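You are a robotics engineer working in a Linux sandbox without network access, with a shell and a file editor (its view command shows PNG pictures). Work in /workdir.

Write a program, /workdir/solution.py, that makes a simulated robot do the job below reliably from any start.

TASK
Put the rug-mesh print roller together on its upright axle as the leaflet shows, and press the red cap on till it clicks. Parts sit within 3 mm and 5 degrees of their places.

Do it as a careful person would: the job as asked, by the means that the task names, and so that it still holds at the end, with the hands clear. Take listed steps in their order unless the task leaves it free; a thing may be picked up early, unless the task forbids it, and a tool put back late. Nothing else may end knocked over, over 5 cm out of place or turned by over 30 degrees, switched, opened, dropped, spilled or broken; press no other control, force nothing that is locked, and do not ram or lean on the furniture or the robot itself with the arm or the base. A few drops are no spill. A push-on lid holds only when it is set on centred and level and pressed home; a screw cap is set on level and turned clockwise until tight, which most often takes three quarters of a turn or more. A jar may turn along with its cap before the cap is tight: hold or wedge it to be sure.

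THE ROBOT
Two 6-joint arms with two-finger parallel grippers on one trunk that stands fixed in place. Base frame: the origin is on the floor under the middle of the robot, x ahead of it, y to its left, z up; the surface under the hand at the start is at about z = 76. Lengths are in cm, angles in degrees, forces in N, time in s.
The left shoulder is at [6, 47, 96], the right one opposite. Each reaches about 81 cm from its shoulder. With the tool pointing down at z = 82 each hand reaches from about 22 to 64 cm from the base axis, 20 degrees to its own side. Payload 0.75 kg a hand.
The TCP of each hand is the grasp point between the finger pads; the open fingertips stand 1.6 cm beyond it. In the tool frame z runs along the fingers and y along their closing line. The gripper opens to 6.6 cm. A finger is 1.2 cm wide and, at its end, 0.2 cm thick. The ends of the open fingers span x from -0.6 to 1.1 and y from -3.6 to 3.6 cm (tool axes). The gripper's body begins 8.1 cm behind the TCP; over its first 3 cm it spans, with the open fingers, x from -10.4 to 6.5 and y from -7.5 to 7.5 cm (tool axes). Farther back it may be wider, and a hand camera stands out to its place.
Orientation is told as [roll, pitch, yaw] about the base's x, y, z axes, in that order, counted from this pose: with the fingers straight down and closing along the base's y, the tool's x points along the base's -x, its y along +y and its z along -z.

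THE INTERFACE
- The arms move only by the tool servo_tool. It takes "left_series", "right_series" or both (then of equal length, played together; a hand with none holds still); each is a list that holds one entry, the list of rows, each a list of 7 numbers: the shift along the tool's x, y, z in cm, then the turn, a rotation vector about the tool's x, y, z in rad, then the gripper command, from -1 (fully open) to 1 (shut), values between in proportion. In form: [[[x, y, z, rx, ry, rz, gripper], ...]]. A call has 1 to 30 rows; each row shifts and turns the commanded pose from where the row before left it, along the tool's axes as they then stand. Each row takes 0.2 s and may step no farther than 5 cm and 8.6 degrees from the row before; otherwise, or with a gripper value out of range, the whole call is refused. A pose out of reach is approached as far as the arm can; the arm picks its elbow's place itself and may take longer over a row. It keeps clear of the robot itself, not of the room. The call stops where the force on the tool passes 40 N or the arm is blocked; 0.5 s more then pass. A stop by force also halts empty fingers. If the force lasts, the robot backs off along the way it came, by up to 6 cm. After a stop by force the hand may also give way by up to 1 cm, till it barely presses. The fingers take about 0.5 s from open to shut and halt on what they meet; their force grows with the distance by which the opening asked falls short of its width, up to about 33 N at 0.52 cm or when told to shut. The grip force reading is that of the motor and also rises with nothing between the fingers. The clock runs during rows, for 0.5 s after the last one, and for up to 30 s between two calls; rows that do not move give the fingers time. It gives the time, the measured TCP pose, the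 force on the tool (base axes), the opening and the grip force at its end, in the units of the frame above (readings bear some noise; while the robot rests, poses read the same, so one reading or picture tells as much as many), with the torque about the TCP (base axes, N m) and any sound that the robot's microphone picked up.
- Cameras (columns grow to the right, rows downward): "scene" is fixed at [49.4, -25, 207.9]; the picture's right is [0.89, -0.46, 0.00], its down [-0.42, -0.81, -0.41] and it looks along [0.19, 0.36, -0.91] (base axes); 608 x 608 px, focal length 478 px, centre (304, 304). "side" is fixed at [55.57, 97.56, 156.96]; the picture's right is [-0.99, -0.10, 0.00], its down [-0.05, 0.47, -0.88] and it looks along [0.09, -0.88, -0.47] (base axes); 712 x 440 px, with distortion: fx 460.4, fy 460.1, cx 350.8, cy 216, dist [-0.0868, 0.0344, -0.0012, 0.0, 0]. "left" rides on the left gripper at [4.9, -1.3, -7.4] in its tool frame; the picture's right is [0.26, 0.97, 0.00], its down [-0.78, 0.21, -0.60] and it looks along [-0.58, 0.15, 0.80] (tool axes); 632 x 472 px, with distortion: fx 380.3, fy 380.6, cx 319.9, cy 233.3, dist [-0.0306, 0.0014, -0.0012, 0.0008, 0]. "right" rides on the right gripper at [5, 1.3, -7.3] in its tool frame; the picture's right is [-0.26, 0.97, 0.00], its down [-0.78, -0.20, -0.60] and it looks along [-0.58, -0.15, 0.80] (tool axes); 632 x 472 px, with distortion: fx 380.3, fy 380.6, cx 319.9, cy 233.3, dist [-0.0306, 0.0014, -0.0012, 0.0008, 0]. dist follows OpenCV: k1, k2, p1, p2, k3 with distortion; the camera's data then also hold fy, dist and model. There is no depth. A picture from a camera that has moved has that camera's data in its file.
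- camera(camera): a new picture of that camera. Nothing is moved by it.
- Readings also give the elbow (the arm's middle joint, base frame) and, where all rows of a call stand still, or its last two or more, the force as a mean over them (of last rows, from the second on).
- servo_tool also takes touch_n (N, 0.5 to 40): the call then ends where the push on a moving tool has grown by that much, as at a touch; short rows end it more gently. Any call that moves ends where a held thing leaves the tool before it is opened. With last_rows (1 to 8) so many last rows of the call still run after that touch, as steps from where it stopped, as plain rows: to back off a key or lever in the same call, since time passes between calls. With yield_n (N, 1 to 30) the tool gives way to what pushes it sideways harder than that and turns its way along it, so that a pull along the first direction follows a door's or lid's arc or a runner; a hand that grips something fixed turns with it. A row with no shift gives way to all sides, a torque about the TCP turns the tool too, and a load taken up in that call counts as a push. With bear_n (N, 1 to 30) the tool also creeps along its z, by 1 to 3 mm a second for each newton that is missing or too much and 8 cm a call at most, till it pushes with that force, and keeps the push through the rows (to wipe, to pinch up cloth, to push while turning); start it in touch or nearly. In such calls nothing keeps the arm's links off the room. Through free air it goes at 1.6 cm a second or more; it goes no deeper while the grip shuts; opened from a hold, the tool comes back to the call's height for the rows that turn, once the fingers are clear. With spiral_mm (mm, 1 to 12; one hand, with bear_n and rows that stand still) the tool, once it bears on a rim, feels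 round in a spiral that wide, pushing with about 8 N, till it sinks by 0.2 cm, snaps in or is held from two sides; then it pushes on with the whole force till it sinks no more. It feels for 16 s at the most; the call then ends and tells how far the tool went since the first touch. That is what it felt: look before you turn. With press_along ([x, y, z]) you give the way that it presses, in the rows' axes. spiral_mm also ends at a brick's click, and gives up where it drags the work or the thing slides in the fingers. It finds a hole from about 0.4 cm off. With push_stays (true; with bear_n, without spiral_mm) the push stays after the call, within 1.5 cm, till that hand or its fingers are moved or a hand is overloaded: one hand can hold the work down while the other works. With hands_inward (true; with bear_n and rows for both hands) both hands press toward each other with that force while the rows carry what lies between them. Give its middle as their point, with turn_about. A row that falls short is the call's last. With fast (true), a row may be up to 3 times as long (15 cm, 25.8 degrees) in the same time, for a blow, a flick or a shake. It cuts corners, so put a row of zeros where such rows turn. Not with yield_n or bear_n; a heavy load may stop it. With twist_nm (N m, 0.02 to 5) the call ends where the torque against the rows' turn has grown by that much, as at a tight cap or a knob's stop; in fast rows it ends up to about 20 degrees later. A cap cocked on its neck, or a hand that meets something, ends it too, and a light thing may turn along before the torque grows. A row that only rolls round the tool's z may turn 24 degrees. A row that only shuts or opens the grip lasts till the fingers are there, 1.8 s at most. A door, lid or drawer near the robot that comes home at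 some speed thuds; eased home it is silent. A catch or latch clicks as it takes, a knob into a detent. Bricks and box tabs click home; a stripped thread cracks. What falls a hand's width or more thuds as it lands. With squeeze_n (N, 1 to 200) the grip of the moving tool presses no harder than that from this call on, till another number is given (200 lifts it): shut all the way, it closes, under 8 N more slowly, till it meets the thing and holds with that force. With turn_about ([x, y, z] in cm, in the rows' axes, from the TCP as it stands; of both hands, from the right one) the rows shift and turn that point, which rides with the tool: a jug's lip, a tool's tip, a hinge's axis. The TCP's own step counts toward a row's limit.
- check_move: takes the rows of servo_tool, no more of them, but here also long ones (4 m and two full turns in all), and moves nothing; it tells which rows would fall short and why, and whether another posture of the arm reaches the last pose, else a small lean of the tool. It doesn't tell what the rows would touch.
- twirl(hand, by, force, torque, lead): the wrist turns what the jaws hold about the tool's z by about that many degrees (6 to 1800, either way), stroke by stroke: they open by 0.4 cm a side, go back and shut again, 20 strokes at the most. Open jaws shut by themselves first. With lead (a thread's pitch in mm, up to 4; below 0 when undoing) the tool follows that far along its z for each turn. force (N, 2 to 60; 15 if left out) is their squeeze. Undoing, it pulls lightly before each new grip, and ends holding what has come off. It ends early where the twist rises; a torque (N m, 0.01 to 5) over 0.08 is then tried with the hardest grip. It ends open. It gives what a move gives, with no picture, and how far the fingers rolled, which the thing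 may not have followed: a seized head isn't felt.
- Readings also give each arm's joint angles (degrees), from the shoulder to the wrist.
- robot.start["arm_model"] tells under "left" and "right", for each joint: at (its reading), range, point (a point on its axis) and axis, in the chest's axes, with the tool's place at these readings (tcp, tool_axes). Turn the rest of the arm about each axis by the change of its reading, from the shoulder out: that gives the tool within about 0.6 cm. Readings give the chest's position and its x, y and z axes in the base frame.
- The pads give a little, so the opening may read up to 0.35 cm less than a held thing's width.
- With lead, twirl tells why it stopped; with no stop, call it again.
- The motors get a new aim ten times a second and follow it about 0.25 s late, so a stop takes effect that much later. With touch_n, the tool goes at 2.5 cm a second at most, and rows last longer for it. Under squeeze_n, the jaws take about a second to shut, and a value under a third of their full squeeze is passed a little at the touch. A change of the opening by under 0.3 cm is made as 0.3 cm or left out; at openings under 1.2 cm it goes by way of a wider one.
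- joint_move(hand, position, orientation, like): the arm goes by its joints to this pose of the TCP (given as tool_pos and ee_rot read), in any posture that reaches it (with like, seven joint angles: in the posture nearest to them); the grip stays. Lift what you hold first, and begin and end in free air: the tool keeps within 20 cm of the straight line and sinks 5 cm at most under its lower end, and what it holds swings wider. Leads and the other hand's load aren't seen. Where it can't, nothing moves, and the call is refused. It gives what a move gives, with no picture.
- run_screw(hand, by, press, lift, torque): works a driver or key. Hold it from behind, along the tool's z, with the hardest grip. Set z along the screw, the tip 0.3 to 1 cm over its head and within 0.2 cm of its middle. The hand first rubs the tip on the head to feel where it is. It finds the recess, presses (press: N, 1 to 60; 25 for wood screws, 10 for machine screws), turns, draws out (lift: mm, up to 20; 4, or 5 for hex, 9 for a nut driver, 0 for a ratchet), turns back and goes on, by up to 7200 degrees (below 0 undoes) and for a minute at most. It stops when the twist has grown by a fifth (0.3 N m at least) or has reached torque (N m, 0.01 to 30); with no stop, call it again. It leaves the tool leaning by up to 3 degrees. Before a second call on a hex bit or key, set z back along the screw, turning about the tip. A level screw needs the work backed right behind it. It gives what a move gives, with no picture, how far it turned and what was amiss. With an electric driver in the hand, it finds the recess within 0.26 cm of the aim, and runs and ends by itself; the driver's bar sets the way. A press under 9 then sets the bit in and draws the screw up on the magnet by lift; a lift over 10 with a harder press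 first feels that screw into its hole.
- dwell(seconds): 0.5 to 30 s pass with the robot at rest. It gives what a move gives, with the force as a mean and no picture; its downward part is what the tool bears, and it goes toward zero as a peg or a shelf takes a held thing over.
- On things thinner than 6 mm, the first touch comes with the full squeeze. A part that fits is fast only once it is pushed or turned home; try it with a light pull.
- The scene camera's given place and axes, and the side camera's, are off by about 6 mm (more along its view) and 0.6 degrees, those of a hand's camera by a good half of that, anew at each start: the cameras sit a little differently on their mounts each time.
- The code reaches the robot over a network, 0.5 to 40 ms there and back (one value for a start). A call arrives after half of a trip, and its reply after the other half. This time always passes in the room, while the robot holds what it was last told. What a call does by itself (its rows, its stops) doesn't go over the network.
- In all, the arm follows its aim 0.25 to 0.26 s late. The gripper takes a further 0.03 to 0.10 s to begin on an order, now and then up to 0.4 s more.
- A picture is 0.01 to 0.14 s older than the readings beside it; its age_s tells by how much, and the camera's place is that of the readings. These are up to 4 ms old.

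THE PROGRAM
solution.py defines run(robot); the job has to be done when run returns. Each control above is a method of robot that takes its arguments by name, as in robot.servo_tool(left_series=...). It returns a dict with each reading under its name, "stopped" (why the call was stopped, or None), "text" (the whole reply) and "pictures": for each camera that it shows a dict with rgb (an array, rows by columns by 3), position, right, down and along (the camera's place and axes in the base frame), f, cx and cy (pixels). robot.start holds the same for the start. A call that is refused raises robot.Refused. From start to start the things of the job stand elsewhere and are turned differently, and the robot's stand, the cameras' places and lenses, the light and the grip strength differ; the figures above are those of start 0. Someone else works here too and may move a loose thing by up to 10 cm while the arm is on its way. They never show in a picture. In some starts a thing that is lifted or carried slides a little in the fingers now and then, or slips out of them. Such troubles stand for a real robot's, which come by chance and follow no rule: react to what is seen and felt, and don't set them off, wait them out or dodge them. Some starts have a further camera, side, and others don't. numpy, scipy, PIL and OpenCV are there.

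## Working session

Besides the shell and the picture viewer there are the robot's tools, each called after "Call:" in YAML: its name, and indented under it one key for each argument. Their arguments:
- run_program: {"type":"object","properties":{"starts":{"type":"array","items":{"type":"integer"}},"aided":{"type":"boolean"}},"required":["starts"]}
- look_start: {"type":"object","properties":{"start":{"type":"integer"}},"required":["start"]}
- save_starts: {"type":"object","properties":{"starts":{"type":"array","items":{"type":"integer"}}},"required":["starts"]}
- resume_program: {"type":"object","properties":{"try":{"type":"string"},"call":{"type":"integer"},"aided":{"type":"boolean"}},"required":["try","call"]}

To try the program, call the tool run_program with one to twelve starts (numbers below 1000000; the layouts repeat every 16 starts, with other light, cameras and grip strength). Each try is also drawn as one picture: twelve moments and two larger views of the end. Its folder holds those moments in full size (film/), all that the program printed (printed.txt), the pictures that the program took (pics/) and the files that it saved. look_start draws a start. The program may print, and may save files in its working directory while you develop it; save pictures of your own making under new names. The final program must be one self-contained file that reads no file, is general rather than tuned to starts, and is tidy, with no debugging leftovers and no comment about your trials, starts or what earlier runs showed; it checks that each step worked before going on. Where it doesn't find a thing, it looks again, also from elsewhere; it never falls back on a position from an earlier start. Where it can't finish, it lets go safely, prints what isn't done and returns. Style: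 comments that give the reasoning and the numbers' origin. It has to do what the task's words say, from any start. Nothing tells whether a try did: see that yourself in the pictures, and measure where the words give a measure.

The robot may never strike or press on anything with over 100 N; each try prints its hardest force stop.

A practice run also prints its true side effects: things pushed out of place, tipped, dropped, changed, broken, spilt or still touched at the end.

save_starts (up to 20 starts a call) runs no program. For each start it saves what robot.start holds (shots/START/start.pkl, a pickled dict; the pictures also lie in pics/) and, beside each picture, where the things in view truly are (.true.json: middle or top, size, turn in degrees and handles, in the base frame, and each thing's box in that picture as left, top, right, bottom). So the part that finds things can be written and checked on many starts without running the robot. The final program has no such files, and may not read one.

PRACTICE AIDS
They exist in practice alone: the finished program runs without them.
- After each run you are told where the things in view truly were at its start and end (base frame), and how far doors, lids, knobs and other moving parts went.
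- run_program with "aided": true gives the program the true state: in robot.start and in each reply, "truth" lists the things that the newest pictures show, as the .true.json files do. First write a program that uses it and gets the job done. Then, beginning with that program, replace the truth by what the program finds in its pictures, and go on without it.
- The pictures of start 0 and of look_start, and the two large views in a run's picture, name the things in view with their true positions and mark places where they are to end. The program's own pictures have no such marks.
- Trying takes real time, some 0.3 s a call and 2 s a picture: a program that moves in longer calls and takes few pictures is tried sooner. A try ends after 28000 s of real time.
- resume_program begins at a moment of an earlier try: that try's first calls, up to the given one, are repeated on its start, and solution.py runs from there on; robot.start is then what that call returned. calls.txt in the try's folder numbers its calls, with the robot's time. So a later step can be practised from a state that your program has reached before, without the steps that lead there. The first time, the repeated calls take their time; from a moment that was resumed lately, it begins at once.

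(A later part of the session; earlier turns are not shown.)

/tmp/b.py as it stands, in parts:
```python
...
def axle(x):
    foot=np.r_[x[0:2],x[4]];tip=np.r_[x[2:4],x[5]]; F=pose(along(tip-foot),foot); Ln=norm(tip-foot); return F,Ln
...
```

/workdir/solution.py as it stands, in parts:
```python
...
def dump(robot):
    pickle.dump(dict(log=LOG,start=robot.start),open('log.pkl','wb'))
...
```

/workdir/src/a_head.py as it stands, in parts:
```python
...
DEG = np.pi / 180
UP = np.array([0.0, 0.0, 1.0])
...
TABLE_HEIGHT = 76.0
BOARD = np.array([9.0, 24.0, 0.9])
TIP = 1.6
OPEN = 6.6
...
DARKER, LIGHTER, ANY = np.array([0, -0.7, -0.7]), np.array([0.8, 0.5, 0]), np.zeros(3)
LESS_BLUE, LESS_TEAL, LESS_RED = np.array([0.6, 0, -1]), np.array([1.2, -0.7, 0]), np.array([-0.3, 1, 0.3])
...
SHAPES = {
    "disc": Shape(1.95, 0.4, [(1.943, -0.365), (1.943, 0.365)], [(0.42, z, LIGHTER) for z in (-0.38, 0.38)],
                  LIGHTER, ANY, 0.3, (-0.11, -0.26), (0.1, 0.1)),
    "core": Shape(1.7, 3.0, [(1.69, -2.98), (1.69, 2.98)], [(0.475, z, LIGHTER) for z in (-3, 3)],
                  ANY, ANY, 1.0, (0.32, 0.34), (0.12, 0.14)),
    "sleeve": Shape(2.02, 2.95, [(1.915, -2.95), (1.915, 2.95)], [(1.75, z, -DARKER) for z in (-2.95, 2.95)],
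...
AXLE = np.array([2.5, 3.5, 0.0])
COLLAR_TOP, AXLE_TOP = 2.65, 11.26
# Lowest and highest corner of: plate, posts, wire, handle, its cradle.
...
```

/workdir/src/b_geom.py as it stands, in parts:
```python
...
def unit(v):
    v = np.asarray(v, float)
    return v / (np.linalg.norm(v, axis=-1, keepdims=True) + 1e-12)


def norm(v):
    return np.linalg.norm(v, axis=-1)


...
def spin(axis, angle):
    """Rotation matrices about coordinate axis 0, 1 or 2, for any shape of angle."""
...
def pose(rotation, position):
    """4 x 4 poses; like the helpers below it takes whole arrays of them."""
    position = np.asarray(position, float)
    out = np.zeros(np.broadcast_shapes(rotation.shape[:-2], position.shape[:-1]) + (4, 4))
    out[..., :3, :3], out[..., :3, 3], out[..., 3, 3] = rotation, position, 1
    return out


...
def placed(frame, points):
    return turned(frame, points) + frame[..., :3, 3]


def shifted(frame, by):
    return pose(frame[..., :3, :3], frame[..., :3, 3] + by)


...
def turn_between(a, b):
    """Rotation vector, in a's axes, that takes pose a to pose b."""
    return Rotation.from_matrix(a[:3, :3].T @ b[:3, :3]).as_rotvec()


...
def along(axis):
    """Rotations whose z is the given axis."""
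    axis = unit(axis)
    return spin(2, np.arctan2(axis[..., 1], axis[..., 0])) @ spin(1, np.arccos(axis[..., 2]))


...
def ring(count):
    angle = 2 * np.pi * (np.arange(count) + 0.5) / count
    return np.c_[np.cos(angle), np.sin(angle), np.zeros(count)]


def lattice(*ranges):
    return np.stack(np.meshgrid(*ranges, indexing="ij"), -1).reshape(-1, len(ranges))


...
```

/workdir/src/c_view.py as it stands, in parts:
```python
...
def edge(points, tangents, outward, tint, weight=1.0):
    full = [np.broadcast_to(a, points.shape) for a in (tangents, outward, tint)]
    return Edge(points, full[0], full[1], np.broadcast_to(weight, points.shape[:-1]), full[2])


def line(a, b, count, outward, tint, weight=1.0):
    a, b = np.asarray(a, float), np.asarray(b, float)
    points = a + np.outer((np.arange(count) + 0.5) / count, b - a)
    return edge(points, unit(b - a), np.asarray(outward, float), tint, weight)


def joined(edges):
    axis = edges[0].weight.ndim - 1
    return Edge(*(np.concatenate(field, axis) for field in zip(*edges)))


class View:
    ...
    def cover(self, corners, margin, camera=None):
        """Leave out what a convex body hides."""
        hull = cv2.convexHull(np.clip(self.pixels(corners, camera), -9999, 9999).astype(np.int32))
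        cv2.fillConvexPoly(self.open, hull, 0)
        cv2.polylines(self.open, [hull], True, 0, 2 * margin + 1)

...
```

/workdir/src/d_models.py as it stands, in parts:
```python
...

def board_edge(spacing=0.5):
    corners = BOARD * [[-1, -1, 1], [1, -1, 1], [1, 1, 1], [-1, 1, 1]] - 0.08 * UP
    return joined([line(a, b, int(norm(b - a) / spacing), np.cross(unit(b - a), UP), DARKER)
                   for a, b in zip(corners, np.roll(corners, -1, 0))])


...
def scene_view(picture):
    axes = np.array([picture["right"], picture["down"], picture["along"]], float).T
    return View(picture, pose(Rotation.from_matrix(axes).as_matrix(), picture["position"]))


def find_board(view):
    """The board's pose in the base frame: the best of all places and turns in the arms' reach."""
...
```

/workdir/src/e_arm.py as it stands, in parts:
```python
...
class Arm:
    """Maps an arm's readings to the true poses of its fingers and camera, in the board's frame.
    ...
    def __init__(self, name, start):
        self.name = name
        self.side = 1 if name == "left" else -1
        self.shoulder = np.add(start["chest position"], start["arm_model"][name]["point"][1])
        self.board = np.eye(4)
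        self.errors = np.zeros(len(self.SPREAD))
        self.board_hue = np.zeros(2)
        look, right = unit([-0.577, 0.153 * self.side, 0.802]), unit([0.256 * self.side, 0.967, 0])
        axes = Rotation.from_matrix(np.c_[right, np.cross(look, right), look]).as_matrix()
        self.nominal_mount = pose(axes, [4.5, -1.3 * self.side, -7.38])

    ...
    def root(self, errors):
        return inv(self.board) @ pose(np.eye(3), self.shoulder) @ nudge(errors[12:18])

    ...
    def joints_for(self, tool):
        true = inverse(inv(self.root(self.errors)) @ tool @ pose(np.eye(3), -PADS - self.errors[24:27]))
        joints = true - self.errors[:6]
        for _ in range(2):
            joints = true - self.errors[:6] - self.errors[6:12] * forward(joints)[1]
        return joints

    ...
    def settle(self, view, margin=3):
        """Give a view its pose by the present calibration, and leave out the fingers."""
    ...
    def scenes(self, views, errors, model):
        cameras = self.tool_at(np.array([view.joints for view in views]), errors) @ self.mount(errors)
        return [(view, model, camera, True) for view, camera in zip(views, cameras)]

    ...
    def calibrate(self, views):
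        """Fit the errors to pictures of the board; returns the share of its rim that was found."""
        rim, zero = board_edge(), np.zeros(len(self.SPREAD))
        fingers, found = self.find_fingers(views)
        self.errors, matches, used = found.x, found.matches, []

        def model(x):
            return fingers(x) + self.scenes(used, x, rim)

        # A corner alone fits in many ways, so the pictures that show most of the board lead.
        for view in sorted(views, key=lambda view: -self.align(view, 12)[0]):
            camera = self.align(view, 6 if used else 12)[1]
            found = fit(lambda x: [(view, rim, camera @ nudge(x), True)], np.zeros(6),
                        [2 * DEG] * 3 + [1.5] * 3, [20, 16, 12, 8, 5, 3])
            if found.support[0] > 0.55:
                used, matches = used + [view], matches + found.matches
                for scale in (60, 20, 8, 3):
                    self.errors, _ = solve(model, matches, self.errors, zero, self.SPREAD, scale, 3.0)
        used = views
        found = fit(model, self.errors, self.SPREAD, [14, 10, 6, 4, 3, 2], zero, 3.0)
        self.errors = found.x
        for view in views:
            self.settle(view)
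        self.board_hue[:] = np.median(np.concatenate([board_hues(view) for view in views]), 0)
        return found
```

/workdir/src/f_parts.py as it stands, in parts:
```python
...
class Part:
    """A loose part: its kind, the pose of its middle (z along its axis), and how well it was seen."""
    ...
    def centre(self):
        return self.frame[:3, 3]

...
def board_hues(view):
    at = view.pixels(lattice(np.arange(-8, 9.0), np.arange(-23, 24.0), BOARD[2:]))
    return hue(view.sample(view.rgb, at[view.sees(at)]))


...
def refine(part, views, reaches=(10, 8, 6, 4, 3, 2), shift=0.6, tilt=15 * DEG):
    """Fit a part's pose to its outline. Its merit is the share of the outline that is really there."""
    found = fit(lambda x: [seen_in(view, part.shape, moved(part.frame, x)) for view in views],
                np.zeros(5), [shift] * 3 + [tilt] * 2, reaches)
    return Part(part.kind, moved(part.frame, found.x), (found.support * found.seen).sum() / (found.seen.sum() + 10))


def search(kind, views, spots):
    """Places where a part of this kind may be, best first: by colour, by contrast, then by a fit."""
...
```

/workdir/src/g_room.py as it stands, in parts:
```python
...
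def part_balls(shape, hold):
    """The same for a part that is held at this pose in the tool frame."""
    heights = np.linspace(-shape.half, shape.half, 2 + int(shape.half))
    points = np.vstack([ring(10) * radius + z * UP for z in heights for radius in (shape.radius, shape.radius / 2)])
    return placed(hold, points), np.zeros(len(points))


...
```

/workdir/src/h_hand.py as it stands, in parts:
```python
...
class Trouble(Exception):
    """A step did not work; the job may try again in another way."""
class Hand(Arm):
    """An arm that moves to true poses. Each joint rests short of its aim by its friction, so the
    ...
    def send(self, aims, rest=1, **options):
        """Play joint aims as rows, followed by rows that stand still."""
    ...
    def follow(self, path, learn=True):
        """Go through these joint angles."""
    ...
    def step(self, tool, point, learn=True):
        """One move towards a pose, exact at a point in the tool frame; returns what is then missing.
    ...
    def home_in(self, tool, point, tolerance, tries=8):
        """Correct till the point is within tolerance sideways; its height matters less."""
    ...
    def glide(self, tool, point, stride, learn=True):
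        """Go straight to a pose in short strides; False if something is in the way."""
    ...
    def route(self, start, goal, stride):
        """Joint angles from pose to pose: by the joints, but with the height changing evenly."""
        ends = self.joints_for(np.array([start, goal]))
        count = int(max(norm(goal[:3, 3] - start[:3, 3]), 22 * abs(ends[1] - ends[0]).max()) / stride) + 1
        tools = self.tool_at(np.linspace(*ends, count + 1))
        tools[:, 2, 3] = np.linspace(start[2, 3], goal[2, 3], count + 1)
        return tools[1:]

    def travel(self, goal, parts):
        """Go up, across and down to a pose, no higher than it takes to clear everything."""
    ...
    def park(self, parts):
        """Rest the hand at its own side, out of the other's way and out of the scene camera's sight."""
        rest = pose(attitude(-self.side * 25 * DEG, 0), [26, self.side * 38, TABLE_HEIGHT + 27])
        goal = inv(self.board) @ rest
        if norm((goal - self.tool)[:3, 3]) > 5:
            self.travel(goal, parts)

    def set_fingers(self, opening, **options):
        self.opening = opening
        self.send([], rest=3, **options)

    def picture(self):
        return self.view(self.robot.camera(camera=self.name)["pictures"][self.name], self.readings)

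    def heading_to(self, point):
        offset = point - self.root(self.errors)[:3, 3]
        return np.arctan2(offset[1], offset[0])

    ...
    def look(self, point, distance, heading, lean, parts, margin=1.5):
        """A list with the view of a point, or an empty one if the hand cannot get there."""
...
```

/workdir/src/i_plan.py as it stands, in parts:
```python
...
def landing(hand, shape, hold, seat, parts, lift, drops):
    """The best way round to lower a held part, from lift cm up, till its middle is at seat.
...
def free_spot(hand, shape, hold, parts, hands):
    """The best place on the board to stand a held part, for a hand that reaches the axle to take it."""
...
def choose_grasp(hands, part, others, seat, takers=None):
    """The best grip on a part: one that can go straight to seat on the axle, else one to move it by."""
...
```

View /workdir/start0/pics/000_scene.png

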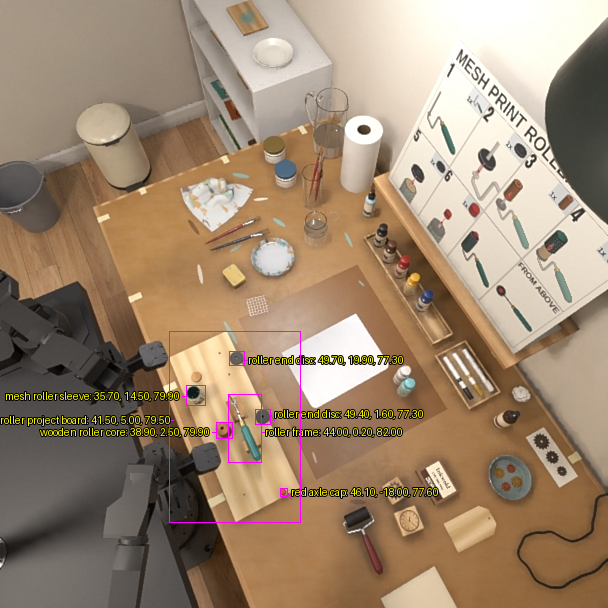

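```bash
cd /workdir; cat solution.py | head -80; cat dev/cal.py dev/det.py; ls runs runs/006_start1 ; ls tmp
```

```text
import numpy as np, pickle, os, sys, time
from scipy.spatial.transform import Rotation as Rot
R0=np.diag([-1.,1,-1])
SH={'left':np.array([6,47,96.]),'right':np.array([6,-47,96.])}
def Rof(e): return Rot.from_euler('xyz',e,degrees=True).as_matrix()@R0
def eof(R): return Rot.from_matrix(R@R0).as_euler('xyz',degrees=True)
def ori(yaw,lean,roll=0): return Rof([roll,-lean,yaw])
def radial(h,p): d=np.array(p[:2])-SH[h][:2]; return np.degrees(np.arctan2(d[1],d[0]))
LOG=[]
class Arm:
    def __init__(s,robot,h):
        s.robot=robot; s.h=h; s.r=robot.start; s.p=np.array(s.r[h+'_tool_pos']); s.R=Rof(s.r[h+'_ee_rot']); s.g=-1
    def pos(s): return np.array(s.r[s.h+'_tool_pos'])
    def rot(s): return Rof(s.r[s.h+'_ee_rot'])
    def log(s,tag,**k):
        LOG.append(dict(tag=tag,h=s.h,cp=s.p.copy(),cR=s.R.copy(),r={a:b for a,b in s.r.items() if a not in('pictures','text')},**k))
    def show(s,tag):
        r=s.r;h=s.h
        print(tag,h,r['time_s'],'cmd',s.p.round(2),'d',(s.pos()-s.p).round(2),'dr',np.degrees(Rot.from_matrix(s.R.T@s.rot()).as_rotvec()).round(1),'F',r[h+'_contact_force'],'q',r[h+'_joint angles'],r[h+'_finger_gap'],r['stopped'])
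    def rows(s,p,R=None,step=3.,turn=7.,n=None):
        p=np.array(p,float); R=s.R if R is None else R
        w=Rot.from_matrix(s.R.T@R).as_rotvec()
        n=n or max(1,int(np.ceil(max(np.linalg.norm(p-s.p)/step,np.degrees(np.linalg.norm(w))/turn))))
        d=(p-s.p)/n; out=[]; dR=Rot.from_rotvec(w/n).as_matrix()
        for i in range(n):
            out.append([*map(float,s.R.T@d),*map(float,w/n),float(s.g)]); s.R=s.R@dR
        s.p=p
        return out
    def play(s,rows,**k):
        for i in range(0,len(rows),30):
            s.r=s.robot.servo_tool(**{s.h+'_series':[rows[i:i+30]]},**k)
            if s.r['stopped']: print('STOP',s.r['stopped']); break
        s.log('move')
    def still(s,n=1): return [[0,0,0,0,0,0,float(s.g)]]*n
    def move(s,p,R=None,wait=1,step=3.,**k): s.play(s.rows(p,R,step)+s.still(wait),**k)
    def via(s,p,R,z=99):
        rows=s.rows([*s.p[:2],max(s.p[2],z)])+s.rows([p[0],p[1],max(p[2],z)],R)+s.rows(p)+s.still(1); s.play(rows)
    def pic(s,tag='',cam=None):
        r=s.robot.camera(camera=cam or s.h); p=r['pictures'][cam or s.h]
        s.log('pic',name=tag,cam=cam or s.h,pic=p,truth=r.get('truth')); return p
def dump(robot):
    pickle.dump(dict(log=LOG,start=robot.start),open('log.pkl','wb'))
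def thing(r,name): return [t for t in r['truth'] if t['name']==name]
class Kin:
    def __init__(s,start,h):
        m=start['arm_model'][h]; s.m=m; s.at=np.array(m['at']); s.pt=np.array(m['point'])+np.array([0,0,96.]); s.ax=np.array(m['axis'])
        s.tcp=np.array(m['tcp'])+[0,0,96.]; s.R=np.array(m['tool_axes']).T; s.J=[0,1,3,4,5,6]
    def fk(s,q,jac=False):
        R=np.eye(3); t=np.zeros(3); A=[];P=[]
        for i in s.J:
            a=s.ax[i]/np.linalg.norm(s.ax[i]); A.append(R@a); P.append(R@s.pt[i]+t)
            r=Rot.from_rotvec(a*np.radians(q[i]-s.at[i])).as_matrix()
            t=t+R@(s.pt[i]-r@s.pt[i]); R=R@r
        p=R@s.tcp+t; Rt=R@s.R
        if jac: return p,Rt,np.array([np.r_[np.cross(a,p-c),a] for a,c in zip(A,P)]).T
        return p,Rt
    def ik(s,p,R,q):
        q=np.array(q,float)
        for it in range(20):
            pp,RR,J=s.fk(q,True)
            e=np.r_[p-pp,Rot.from_matrix(R@RR.T).as_rotvec()]
            d=np.degrees(np.linalg.solve(J,e)); q[s.J]+=np.clip(d,-10,10)
            if abs(d).max()<1e-4: break
        return q
def aim(h,T,yaw,lean,D):
    R=ori(yaw,lean); s=1 if h=='left' else -1
    cam=np.array([4.9,-1.3*s,-7.4]); d=np.array([-.39,.1*s,.92]); d/=np.linalg.norm(d)
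    return np.array(T)-R@(cam+D*d),R
def wrist(h,p,R): return np.linalg.norm(p-20*R[:,2]-SH[h])
def survey(h,b):
    s=1 if h=='left' else -1; out=[]
    ax=np.array([b[0]+2.5,b[1]+3.6,83])
    for dx,dy,yaw,lean,D in [(0,16,0,-5,33),(0,12,-45,-15,29),(0,6,-55,5,38),(0,10,-95,5,34),(-2,0,-5,20,33)]:
        out.append(aim(h,[b[0]+dx,b[1]+s*dy,77],s*yaw,lean,D))
    return out
def run(robot):
    A={h:Arm(robot,h) for h in SH}
    b=np.array(thing(robot.start,'roller project board')[0]['centre']); ax=np.array([b[0]+2.5,b[1]+3.6,87.3])
    parts=[t for t in robot.start['truth'] if t['name'] in('roller end disc','wooden roller core','mesh roller sleeve','red axle cap')]
    for h,sg in (('right',-1),('left',1)):
exec(open('/workdir/dev/lib.py').read())
def truth_board(L):
    b=[t for t in L['start']['truth'] if t['name']=='roller project board'][0]['centre']; return np.array([b[0],b[1],76.])
out={}
for run in sys.argv[1:] or RUNS:
    L=load(run); t0=time.time()
    sc=[e['pic'] for e in L['log'] if e['tag']=='pic' and e['cam']=='scene'] or [L['start']['pictures']['scene']]
    B,sup=find_board(scene_view(sc[0]))
    print(run,'board',B[:3,3]-truth_board(L),round(np.arctan2(B[1,0],B[0,0])/DEG,1),'%.2f %.1fs'%(sup,time.time()-t0))
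    for h in ('left','right'):
        a=Arm(h,L['start']); a.board=B; t0=time.time()
        E=[e for e in L['log'] if e['tag']=='pic' and e['cam']==h]
        V=[a.view(e['pic'],e['r']) for e in E]
        f=a.calibrate(V); x=f.x
        print(' ',h,'%.1fs'%(time.time()-t0),f.support.round(2),'\n     off',(x[:6]/DEG).round(1),'sag',(x[6:12]/DEG*50).round(1),'root',(x[12:15]/DEG).round(1),x[15:18].round(1),'tool',x[24:].round(2))
        out[run,h]=(B,x); print('SUM',run[4:],h[0],'%.2f %.2f %.2f'%(f.support[0],f.support[1:].min(),f.support[1:].mean()))
if len(sys.argv)==1: pickle.dump(out,open('/workdir/tmp/cal.pkl','wb'))
print(np.mean([x[1] for x in out.values()],0)/Arm.SPREAD,np.std([x[1] for x in out.values()],0)/Arm.SPREAD)
exec(open('/workdir/dev/lib.py').read())
spots=lattice(np.arange(-15,22,.5),np.arange(-34,34,.5),[0])
for run in sys.argv[1:] or RUNS[2:]:
    L=load(run); P=true_parts(L['start']['truth']); V=[v for h in ('left','right') for v in calibrated(run,h,L)[1] if v.name=='survey']
    print(run,len(V))
    for k in SHAPES:
        t0=time.time(); F=search(k,V,spots); T=[(c,t) for kk,c,t in P if kk==k]; s=''
        for f in F[:4]:
            c,t=min(T,key=lambda a:norm(a[0]-f.centre)); e=norm(c-f.centre)
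            s+=(' [%.2f e%.2f t%.0f/%d]'%(f.merit,e,np.arccos(f.axis[2])/DEG,t['tilt'])) if e<1.5 else ' (%.2f %.0f,%.0f)'%(f.merit,*f.centre[:2])
        print('  ',k,'%.0fs'%(time.time()-t0),s)
runs:
002_start0
003_start3
003_start6
004_start0
005_start9
006_start1
006_start10
006_start12
006_start13
006_start14
006_start15
006_start2
006_start4
006_start5
006_start7
006_start8

runs/006_start1:
calls.txt
film
film.png
log.pkl
pics
printed.txt
solution.py
a.png
b.png
cal.pkl
cal.txt
g.png
leaf.png
left0.png
left1.png
ov.py
right0.png
right1.png
sc0.png
sc1.png
t1.py
t2.py
t3.py
t4.py
t5.py
t6.py
t7.py
```

```bash
cd /workdir; python - <<'E'
import re
s=open('src/e_arm.py').read()
old=s[s.index("        used = views\n        found = fit(model"):]
new='''        self.fingers = fingers
        return self.polish(views, [14, 10, 6, 4, 3, 2])

    def polish(self, views, reaches):
        rim = board_edge()
        found = fit(lambda x: self.fingers(x) + self.scenes(views, x, rim), self.errors, self.SPREAD,
                    reaches, 0 * self.errors, 3.0)
        self.errors = found.x
        for view in views:
            self.settle(view)
        self.board_hue[:] = np.median(np.concatenate([board_hues(view) for view in views]), 0)
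        return found
'''
s=s.replace(old,new)
s=s.replace("        self.board_hue = np.zeros(2)\n","        self.board_hue = np.zeros(2)\n        self.fingers = None\n")
open('src/e_arm.py','w').write(s)
s=open('src/d_models.py').read()
s=s.replace('''def board_edge(''','''def axle_seen_in(view, foot, bare_from):
    """The same for the axle: its two sides from a height up, its flat tip and, if bare, its collar."""
    camera = shifted(view.camera, -foot)
    eye = camera[:3, 3]
    bearings = np.arctan2(eye[1], eye[0]) + np.array([-1, 1]) * np.arccos(min(AXLE_RADIUS / norm(eye[:2]), 1))
    low, high = bare_from + 0.3, AXLE_TOP - 0.35
    edges = [line(AXLE_RADIUS * out + low * UP, AXLE_RADIUS * out + high * UP, int(3 * (high - low)) + 3, out, ANY)
             for out in spin(2, bearings)[..., 0]]
    radial = ring(16)
    edges.append(edge(0.15 * radial + AXLE_TOP * UP, np.cross(UP, radial), radial, LESS_BLUE))
    if bare_from <= COLLAR_TOP:
        edges.append(edge(0.71 * radial + COLLAR_TOP * UP, np.cross(UP, radial), radial, LESS_BLUE,
                          1.0 * (radial @ unit(eye * [1, 1, 0]) > -0.85)))
    return view, joined(edges), camera, True


def board_edge(''')
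open('src/d_models.py','w').write(s)
s=open('src/a_head.py').read()
s=s.replace("COLLAR_TOP, AXLE_TOP = 2.65, 11.26","AXLE_RADIUS, COLLAR_TOP, AXLE_TOP = 0.3, 2.65, 11.26")
open('src/a_head.py','w').write(s)
s=open('src/h_hand.py').read()
s=s.replace('''        return self.view(self.robot.camera(camera=self.name)["pictures"][self.name], self.readings)
''','''        view = self.view(self.robot.camera(camera=self.name)["pictures"][self.name], self.readings)
        dbg('view', view=view, hand=self)  #DBG
        return view
''')
open('src/h_hand.py','w').write(s)
E
cat > src/j_job.py <<'E'


# ---------------------------------------------------------------- the job

STEPS = [("disc", 3.05), ("core", 6.45), ("sleeve", 6.4), ("disc", 9.85), ("cap", 11.0)]
SQUEEZE = {"disc": 20, "core": 20, "sleeve": 12, "cap": 30}
SPOTS = lattice(np.arange(-15, 22, 0.5), np.arange(-34, 34, 0.5), [0])


class Job:
    def __init__(self, robot):
        self.robot = robot
        self.hands = [Hand(robot, name) for name in ("left", "right")]
        self.loose, self.stack = [], []

    def parts(self, but=None):
        return [part for part in self.loose + self.stack if part is not but]

    def stack_top(self):
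        return max([COLLAR_TOP] + [part.centre[2] + part.shape.half for part in self.stack])

    def use(self, hand):
        for other in self.hands:
            if other is not hand:
                other.park(self.parts())

    def locate_board(self):
        for hand in self.hands:
            hand.board = pose(np.eye(3), [42, 0, TABLE_HEIGHT])
            hand.park([])
        board, support = find_board(scene_view(self.robot.camera(camera="scene")["pictures"]["scene"]))
        say('board', board[:3, 3], support)  #DBG
        if support < 0.5:
            raise Trouble("the board was not found")
        for hand in self.hands:
            hand.board = board

    def calibrate(self, hand):
        self.use(hand)
        views = []
        for x, y, turn, lean, distance in [(0, 16, 41, -5, 33), (0, 12, 0, -15, 29), (0, 10, -49, 5, 34),
                                           (0, 6, -6, 5, 38), (-2, 0, 49, 20, 33)]:
            point = np.array([x, y * np.sign(hand.root(hand.errors)[1, 3]), BOARD[2]])
            views += hand.look(point, distance, hand.heading_to(point) + hand.side * turn * DEG, lean * DEG, [], 4)
        found = hand.calibrate(views)
        say('cal', hand.name, found.support)  #DBG
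        close = self.axle_views(hand, [(-25, 15, 21), (25, 15, 21), (0, 22, 17)])
        found = hand.polish(views + close, [8, 5, 3, 2])
        say('cal', hand.name, found.support)  #DBG
        self.measure_axle(hand, close, 0.3)
        return views + close

    def axle_views(self, hand, wishes):
        point = AXLE + 8 * UP
        return [view for turn, lean, distance in wishes
                for view in hand.look(point, distance, hand.heading_to(point) + turn * DEG, lean * DEG, self.parts())]

    def measure_axle(self, hand, views, spread):
        found = fit(lambda x: [axle_seen_in(view, x, self.stack_top()) for view in views],
                    hand.axle, [spread] * 3, [6, 4, 3, 2])
        say('axle', hand.name, found.x, found.support, found.seen)  #DBG
        hand.axle = found.x

    def take_stock(self, views):
        self.loose = []
        for kind in SHAPES:
            wanted = sum(step[0] == kind for step in STEPS[len(self.stack):])
            for part in search(kind, views, SPOTS) if wanted else []:
                if wanted and part.merit > 0.4 and all(norm(part.centre - other.centre) > 1 for other in self.parts()):
                    self.loose.append(part)
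                    wanted -= 1
        say('stock', *[(p.kind, p.centre, p.merit) for p in self.loose])  #DBG

    def inspect(self, hand, part):
        heading = hand.heading_to(part.centre)
        views = [view for turn in (-30, 30)
                 for view in hand.look(part.centre, 19, heading + turn * DEG, 8 * DEG, self.parts())]
        seen = refine(part, views, (20, 14, 10, 6, 4, 3, 2))
        say('inspect', part.kind, seen.centre, seen.axis, seen.merit)  #DBG
        if seen.merit < 0.45:
            raise Trouble("the %s is not where it was" % part.kind)
        part.frame = seen.frame

    def pick(self, grasp, part):
        hand, shape = grasp.hand, part.shape
        rise = 3 + shape.half
        hand.set_fingers(grasp.opening)
        hand.travel(shifted(grasp.tool, rise * grasp.way_out), self.parts())
        hand.home_in(shifted(grasp.tool, rise * grasp.way_out), TIP * UP, 0.15)
        seen = refine(part, [hand.picture()], (8, 6, 4, 3, 2), 0.15, 2 * DEG)
        say('pregrasp', seen.centre - part.centre, seen.merit)  #DBG
        if seen.merit < 0.4:
            raise Trouble("the %s is not where it was" % part.kind)
        tool = shifted(grasp.tool, seen.centre - part.centre)
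        part.frame = seen.frame
        if not hand.glide(shifted(tool, 0.5 * grasp.way_out), TIP * UP, 1.5):
            raise Trouble("something is in the way of the fingers")
        hand.step(tool, TIP * UP)
        hand.home_in(tool, TIP * UP, 0.06, 4)
        say('at grip', (tool - hand.tool)[:3, 3], turn_between(tool, hand.tool) / DEG)  #DBG
        hand.opening = 0
        hand.send([], rest=8, squeeze_n=SQUEEZE[part.kind])
        say('gap', hand.gap, hand.readings[hand.name + '_grip_force'])  #DBG
        hold = inv(hand.tool) @ part.frame
        if hold[2, 2] > 0 and part.kind != "cap":
            hold = hold @ pose(spin(1, np.pi), np.zeros(3))
        hand.held = Part(part.kind, pose(along(hold[:3, 2] * [1, 0, 1]), hold[:3, 3] * [1, 0, 1]))
        self.loose.remove(part)
        hand.glide(shifted(hand.tool, 3 * grasp.way_out), TIP * UP, 1.5)
        self.check_hold(hand)

    def check_hold(self, hand):
        view = hand.picture()
        seen = refine(Part(hand.held.kind, view.tool @ hand.held.frame), [view], (16, 10, 6, 4, 3, 2), 0.3, 8 * DEG)
        hold = inv(view.tool) @ seen.frame
        say('hold', hold[:3, 3], (hold - hand.held.frame)[:3, 3], (hold - hand.held.frame)[:3, 2] / DEG, seen.merit, hand.gap)  #DBG
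        if seen.merit < 0.4:
            raise Trouble("the %s is not in the hand" % hand.held.kind)
        hand.held.frame = hold
        view.cover(placed(seen.frame, part_balls(seen.shape, np.eye(4))[0]), 6)
        return view

    def thread(self, hand, height):
        part, shape = hand.held, hand.held.shape
        plan = landing(hand, shape, part.frame, AXLE + height * UP, self.parts(), AXLE_TOP + 1.5 + shape.half - height, 5)
        entry = self.stack_top() if part.kind == "sleeve" else AXLE_TOP
        say('landing', plan.cost, plan.drop)  #DBG

        def aim(level):
            """Tool pose that has the part's foot at this level on the axle, and that foot."""
            return (pose(plan.frame[:3, :3], hand.axle + (level + shape.half) * UP) @ inv(part.frame),
                    placed(part.frame, -shape.half * UP))

        hand.travel(aim(AXLE_TOP + 2)[0], self.parts())
        hand.home_in(*aim(AXLE_TOP + 2), 0.1)
        self.measure_axle(hand, [self.check_hold(hand)], 0.1)
        hand.glide(*aim(entry + 0.6), 1.0)
        say('home', hand.home_in(*aim(entry + 0.6), 0.04))  #DBG
        self.check_hold(hand)
        went = hand.glide(*aim(entry - 0.8 if part.kind != "cap" else entry - 0.5), 0.25, False)
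        say('entered', went, placed(hand.tool, aim(0)[1]) - hand.axle, hand.readings[hand.name + '_contact_force'])  #DBG
        self.check_hold(hand)
        if part.kind == "cap":
            down = hand.aim[2, :3] * -1
            hand.readings = self.robot.servo_tool(**{hand.name + "_series": [[[0] * 6 + [1]] * 15]},
                                                  bear_n=25, press_along=down.tolist())
            say(hand.readings["text"])  #DBG
        else:
            went = hand.glide(*aim(height - shape.half + plan.drop + 0.1), 0.8, False)
        say('lowered', went, placed(hand.tool, aim(0)[1]) - hand.axle, hand.readings[hand.name + '_contact_force'])  #DBG
        self.check_hold(hand)
        self.let_go(hand, AXLE_TOP + 1.5)
        self.stack.append(Part(part.kind, pose(np.eye(3), AXLE + height * UP)))
        views = self.axle_views(hand, [(-25, 22, 18), (25, 22, 18)])
        seen = refine(self.stack[-1], views)
        say('seated', seen.centre - self.stack[-1].centre, seen.axis, seen.merit)  #DBG

    def let_go(self, hand, level):
        hand.set_fingers(min(2 * hand.held.shape.radius + 1.0, OPEN))
        hand.held = None
        tool = hand.tool
        hand.follow(hand.joints_for(hand.route(tool, shifted(tool, (level - placed(tool, TIP * UP)[2]) * UP), 1.5)))

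    def set_down(self, hand):
        part = hand.held
        plan = free_spot(hand, part.shape, part.frame, self.parts(), self.hands)
        foot = placed(part.frame, -part.shape.half * UP)
        hand.travel(shifted(plan.frame, 2 * UP) @ inv(part.frame), self.parts())
        self.check_hold(hand)
        hand.glide(shifted(plan.frame, 0.05 * UP) @ inv(part.frame), foot, 0.5)
        self.let_go(hand, BOARD[2] + 2 * part.shape.half + 1.5)
        self.loose.append(Part(part.kind, plan.frame))

    def mount(self, kind, height):
        seat = AXLE + height * UP
        for _ in range(3):
            options = [(choose_grasp(self.hands, part, self.parts(part), seat), part)
                       for part in self.loose if part.kind == kind]
            grasp, part = min([option for option in options if option[0]], key=lambda option: option[0].cost)
            hand = grasp.hand
            self.use(hand)
            self.inspect(hand, part)
            grasp = choose_grasp(self.hands, part, self.parts(part), seat, [hand])
            say('grasp', kind, hand.name, grasp.cost, grasp.opening, grasp.direct)  #DBG
            self.pick(grasp, part)
            if grasp.direct:
                return self.thread(hand, height)
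            self.set_down(hand)

    def assemble(self):
        self.locate_board()
        self.take_stock([view for hand in self.hands for view in self.calibrate(hand)])
        for kind, height in STEPS:
            self.mount(kind, height)
        self.use(None)


def run(robot):
    Job(robot).assemble()
E
cat > dev/wrap.py <<'E'


# ---- development wrapper
import pickle as _pickle, time as _time, traceback as _tb
CALLS, NOTES, LINES = [], [], []
def _fmt(a):
    if isinstance(a, (float, np.floating)): return '%.2f' % a
    if isinstance(a, np.ndarray): return '[' + ' '.join(_fmt(float(x)) for x in a.ravel()) + ']'
    if isinstance(a, (tuple, list)): return '(' + ' '.join(map(_fmt, a)) + ')'
    return str(a)
def say(*a):
    LINES.append('%3d %s' % (len(CALLS), ' '.join(map(_fmt, a))))
def dbg(tag, **k):
    if tag == 'view':
        h = k['hand']; k['view'].index = len(CALLS) - 1
        k = dict(hand=h.name, errors=h.errors.copy(), board=h.board, hue=h.board_hue.copy(), axle=h.axle.copy(),
                 readings={a: b for a, b in h.readings.items() if a not in ('pictures', 'text', 'arm_model')},
                 held=h.held and (h.held.kind, h.held.frame.copy()))
    NOTES.append((len(CALLS), tag, k))
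class _Logged:
    def __init__(s, robot): s._r = robot; s.start = robot.start; s.Refused = robot.Refused
    def __getattr__(s, name):
        def call(**k):
            r = getattr(s._r, name)(**k); CALLS.append((name, k, r)); return r
        return call
_run = run
def run(robot):
    t0 = _time.time(); c0 = _time.process_time()
    try: _run(_Logged(robot))
    except Exception:
        LINES.append(_tb.format_exc()); print(_tb.format_exc()[-500:])
    finally:
        say('calls', len(CALLS), 'pics', sum(c[0] == 'camera' for c in CALLS), 'real', _time.time() - t0, 'cpu', _time.process_time() - c0)
        print(LINES[-1])
        open('notes.txt', 'w').write('\n'.join(LINES) + '\n')
        _pickle.dump(dict(start=robot.start, calls=CALLS, notes=NOTES), open('log.pkl', 'wb'))
E
cat > dev/build.py <<'E'
import glob,sys
src=''.join(open(f).read() for f in sorted(glob.glob('/workdir/src/[a-y]_*.py')))
if 'final' in sys.argv: src=''.join(l for l in src.splitlines(True) if not l.rstrip().endswith('#DBG'))
else:
    for f in sys.argv[1:]: src+=open(f).read()
    src+=open('/workdir/dev/wrap.py').read()
compile(src,'solution.py','exec'); open('/workdir/solution.py','w').write(src); print(len(src.splitlines()),'lines')
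E
cat >> dev/lib.py <<'E'
exec(open('/workdir/dev/wrap.py').read().split('CALLS, NOTES')[1].split('\n',1)[1].split('def say')[0])
def say(*a): print(*map(_fmt,a))
def view_of(L,index):
    k=[k for n,t,k in L['notes'] if t=='view' and n==index+1][0]
    last=k
    if not k['errors'].any(): last=[q for n,t,q in L['notes'] if t=='view' and q['hand']==k['hand']][-1]
    a=Arm(k['hand'],L['start']); a.board=last['board']; a.errors=last['errors']; a.board_hue=last['hue']
    v=a.view(L['calls'][index][2]['pictures'][k['hand']],k['readings']); v.note=k; v.arm=a; v.index=index
    return v
def view_indices(L): return [n-1 for n,t,k in L['notes'] if t=='view']
E
python dev/build.py; python dev/plan.py 1 3 6
```

```text
1232 lines
 1 | disc l c1.2 b14 d0.0 | core l c0.0 b22 d0.0 | sleeve l c1.0 b14 d0.0 | disc r c5.7 b14 ->-4,-10 | disc l c1.5 b22 d0.0 | cap r c5.3 b30 d0.0  33s
 3 | disc r c1.5 b22 d0.0 | core r c0.3 b30 d0.0 | sleeve r c0.6 b22 d0.0 | disc l c3.2 b22 d0.0 | cap r c2.9 b14 d0.0  26s
 6 | disc r c1.3 b22 d0.0 | core l c0.1 b14 d0.0 | sleeve r c0.9 b22 d0.0 | disc l c3.4 b14 d0.0 | cap r c3.6 b14 d0.0  22s
```

Call:
run_program:
  starts: [3]

```text
start 3: the program ran to its end; ended at 434 s after 357 calls; force stops 0; side effects: none; picture: runs/007_start3/film.png
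truly, at the start (base frame, cm): roller end disc middle [35.5, 15.2, 77.3], turned -90.0 degrees; wooden roller core middle [39.9, 4.2, 79.9], turned -61.0 degrees; mesh roller sleeve middle [36.8, -11.7, 79.9], turned -142.0 degrees; roller end disc middle [37.4, -3.8, 77.3], turned 65.0 degrees; red axle cap middle [34.1, -19.7, 77.6], turned 174.0 degrees; roller project board middle [41.5, -5.0, 79.5], turned -90.0 degrees; roller frame middle [44.0, -9.8, 82.0], turned -90.0 degrees; rug grip mesh middle [61.9, 22.6, 76.1], its own corners [[59.6, 25.9, 76.1], [58.5, 20.4, 76.1], [64.6, 19.2, 76.1], [65.7, 24.7, 76.1]], 100% lying open; sponge middle [59.5, 34.0, 77.4]
truly, at the end (base frame, cm): roller end disc middle [44.4, -1.3, 85.9], turned -110.0 degrees; wooden roller core middle [44.3, -1.3, 82.5], turned -74.0 degrees; mesh roller sleeve middle [44.4, -1.3, 82.5], turned -151.0 degrees; roller end disc middle [44.2, -1.3, 79.1], turned 66.0 degrees; red axle cap middle [44.5, -1.3, 87.1], turned 175.0 degrees; roller frame middle [44.2, -9.7, 82.0], turned -91.0 degrees; sponge middle [59.5, 34.0, 77.4]; brayer roller middle [60.0, -41.5, 77.5], turned to 0.3 degrees (shut 0.0, open 360.0); brayer middle [59.5, -48.1, 77.1], turned 86.0 degrees; roller project board middle [41.7, -4.8, 79.5], turned -90.0 degrees
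truly, parts that move: brayer roller turns from 0 (shut) to 360 (open) degrees: 0.3 at the start, 0.3 to 0.3 on the way, 0.3 at the end
357 calls 357 pics 67 real 833.59 cpu 79.32
```

```bash
cd /workdir; cat runs/007_start3/notes.txt
```

```text
  3 board [39.32 -5.59 76.00] 1.00
 18 cal left [0.97 0.97 0.96 0.96 0.96 0.92]
 27 cal left [0.98 0.97 0.96 0.97 0.96 0.92 0.94 0.96 0.80]
 27 axle left [2.50 3.49 0.03] [0.72 0.82 0.85] [82.00 81.00 82.00]
 43 cal right [0.97 0.98 0.94 0.98 0.93 0.92]
 52 cal right [0.97 0.98 0.94 0.99 0.93 0.92 0.87 0.99 0.97]
 52 axle right [2.50 3.46 0.02] [0.86 0.94 0.92] [81.00 81.00 81.00]
 52 stock (disc [-6.02 20.20 1.30] 0.91) (disc [-4.10 1.18 1.30] 0.89) (core [-1.60 9.18 3.91] 0.92) (sleeve [-4.67 -6.77 3.87] 0.76) (cap [-7.38 -14.72 1.68] 0.87)
 61 inspect disc [-4.11 1.16 1.34] [0.02 0.02 1.00] 0.86
 61 grasp disc right 1.41 5.30 True
 67 pregrasp [-0.01 -0.04 0.02] 0.81
 74 at grip [-0.13 -0.13 -0.16] [0.21 -0.12 -0.04]
 75 gap 3.79 19.90
 79 hold [0.29 -0.00 1.58] [-0.09 -0.00 -0.08] [0.59 0.11 -0.24] 0.70 3.79
 79 landing 0.30 0.00
 86 hold [0.29 -0.00 1.60] [-0.00 0.00 0.01] [0.01 0.10 -0.00] 0.74 3.79
 86 axle right [2.53 3.46 0.02] [0.97] [42.00]
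 96 home 0.31
 97 hold [0.29 -0.00 1.60] [-0.00 -0.00 0.00] [0.02 -0.04 -0.01] 0.74 3.79
104 entered True [0.02 -0.05 10.39] (12.20 11.80 -1.50)
105 hold [0.29 -0.01 1.61] [-0.00 -0.00 0.01] [0.01 0.15 -0.00] 0.74 3.79
115 lowered True [-0.00 -0.03 2.74] (-9.90 -9.60 2.50)
116 hold [0.29 -0.00 1.62] [0.00 0.00 0.01] [0.24 0.07 -0.09] 0.68 3.79
125 seated [0.06 -0.04 0.08] [0.02 0.02 1.00] 0.84
131 inspect core [-1.57 9.19 3.87] [0.01 0.00 1.00] 0.90
131 grasp core right 0.28 4.80 True
134 pregrasp [-0.02 -0.04 0.03] 0.80
139 at grip [0.02 -0.00 0.02] [-0.01 -0.13 -0.17]
140 gap 3.30 18.70
143 hold [0.20 -0.01 1.85] [-0.01 -0.01 -0.04] [0.54 -0.33 -0.31] 0.80 3.30
143 landing 0.08 0.00
151 hold [0.20 -0.02 1.86] [-0.00 -0.00 0.01] [-0.09 -0.01 0.05] 0.78 3.30
151 axle right [2.53 3.41 -0.01] [0.71] [18.00]
159 home 0.03
160 hold [0.21 -0.01 1.83] [0.01 0.00 -0.02] [0.16 0.07 -0.09] 0.75 3.30
166 entered True [-0.11 -0.05 10.19] (-2.40 -3.70 1.10)
167 hold [0.21 -0.02 1.85] [-0.00 -0.00 0.01] [-0.09 -0.02 0.05] 0.81 3.30
176 lowered True [0.01 0.13 3.60] (0.70 1.30 3.10)
177 hold [0.21 -0.02 1.86] [0.01 -0.00 0.01] [-0.74 0.08 0.44] 0.71 3.30
186 seated [0.00 -0.11 0.04] [-0.01 0.00 1.00] 0.82
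192 inspect sleeve [-4.62 -6.70 3.87] [-0.03 -0.01 1.00] 0.72
192 grasp sleeve right 0.89 5.44 True
195 pregrasp [-0.03 -0.08 0.07] 0.68
200 at grip [0.02 0.00 0.02] [0.02 0.20 -0.07]
201 gap 4.08 10.10
205 hold [-0.04 -0.08 2.20] [0.03 -0.08 0.09] [0.17 1.24 -0.03] 0.46 4.08
205 landing 0.74 0.00
213 hold [-0.03 -0.10 2.20] [0.01 -0.02 0.00] [-0.04 0.62 0.03] 0.52 4.08
213 axle right [2.53 3.41 -0.01] [0.00] [0.00]
222 home 0.02
223 hold [-0.05 -0.10 2.22] [-0.02 0.00 0.02] [-0.22 0.12 0.06] 0.51 4.08
229 entered True [0.03 -0.08 8.30] (3.10 3.10 2.50)
230 hold [-0.04 -0.10 2.21] [0.01 -0.00 -0.01] [-0.18 -0.09 0.04] 0.52 4.08
236 lowered True [-0.05 -0.04 3.54] (-10.60 -11.60 1.00)
237 hold [-0.06 -0.11 2.16] [-0.03 -0.01 -0.05] [2.69 0.64 -0.58] 0.47 4.08
246 seated [-0.07 0.01 0.12] [-0.03 -0.01 1.00] 0.70
256 inspect disc [-6.03 20.24 1.38] [0.02 -0.02 1.00] 0.87
256 grasp disc left 2.10 5.30 True
261 pregrasp [0.00 0.00 -0.02] 0.81
264 at grip [-0.03 0.01 0.01] [-0.38 0.49 0.26]
265 gap 3.77 18.60
268 hold [0.04 0.00 1.47] [-0.17 0.00 -0.00] [0.29 0.50 -0.11] 0.74 3.77
268 landing 0.73 0.00
271 hold [0.04 0.01 1.49] [-0.00 0.00 0.01] [0.31 -0.20 -0.12] 0.74 3.77
271 axle left [2.48 3.47 0.03] [0.75] [6.00]
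281 home 0.14
282 hold [0.05 0.01 1.49] [0.00 0.00 0.00] [0.08 0.14 -0.03] 0.71 3.77
288 entered True [0.04 -0.06 10.51] (2.90 -2.80 2.40)
289 hold [0.05 0.01 1.49] [0.00 0.00 0.01] [0.47 0.13 -0.17] 0.62 3.77
291 lowered True [-0.05 -0.04 9.48] (-3.60 2.50 4.90)
292 hold [0.29 -0.02 1.33] [0.24 -0.02 -0.16] [4.83 -0.14 -1.53] 0.53 3.77
301 seated [-0.07 -0.03 -0.07] [-0.10 0.08 0.99] 0.60
308 inspect cap [-7.42 -14.74 1.73] [0.01 0.01 1.00] 0.86
308 grasp cap right 1.85 3.10 True
315 pregrasp [-0.05 -0.01 0.06] 0.78
319 at grip [-0.04 -0.03 0.02] [-0.21 -0.31 0.20]
320 gap 1.60 32.80
324 hold [-0.01 0.00 1.06] [0.09 0.00 0.00] [6.60 1.82 -1.28] 0.67 1.60
324 landing 2.23 0.50
327 hold [-0.01 0.01 1.10] [-0.00 0.00 0.04] [0.89 1.18 -0.07] 0.66 1.60
327 axle right [2.51 3.42 -0.01] [0.81] [20.00]
337 home 0.32
338 hold [0.11 0.03 0.92] [0.12 0.02 -0.18] [0.55 -1.00 -0.11] 0.61 1.60
343 entered True [0.19 0.05 11.01] (10.30 10.20 0.10)
344 hold [0.16 0.05 0.85] [0.04 0.02 -0.07] [0.20 1.54 0.05] 0.64 1.60
345 time_s: 418.9
left_tool_pos: [28.04, 38.95, 102.94]
left_ee_rot: [0.2, 1.3, -25.6]
left_contact_force: [0.5, -0.4, -0.1]
left_mean force: [0.41, -0.7, 0.08]
left_torque: [0.02, -0.02, 0.04]
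left_finger_gap: 6.56
left_grip_force: 0.0
left_joint angles: [20.3, -22.4, 0.0, 118.3, -0.3, 85.4, -5.4]
left_elbow: [0.5, 49.01, 126.01]
right_tool_pos: [44.75, -0.46, 88.25]
right_ee_rot: [3.1, -11.5, 41.8]
right_contact_force: [-3.7, -5.3, 25.5]
right_mean force: [2.91, 3.05, 17.66]
right_torque: [-0.62, 0.3, -0.08]
right_finger_gap: 1.6
right_grip_force: 33.3
right_joint angles: [49.7, 49.4, 0.0, 46.7, 1.6, 72.1, 7.2]
right_elbow: [23.2, -26.72, 111.01]
right joints allow a turn about the tool's z of: [160.0, -180.0]
chest position: [-0.05, -0.01, 96.0]
chest axes: [[1.0, 0.0, 0.0006], [0.0, 1.0, 0.0002], [-0.0006, -0.0002, 1.0]]
heard: snap
345 lowered True [0.58 0.74 10.37] (-3.70 -5.30 25.50)
346 hold [0.21 0.04 0.70] [0.06 -0.01 -0.15] [-0.73 0.19 0.10] 0.65 1.60
356 seated [0.43 0.10 0.15] [0.04 0.07 1.00] 0.73
357 calls 357 pics 67 real 833.59 cpu 79.32
```

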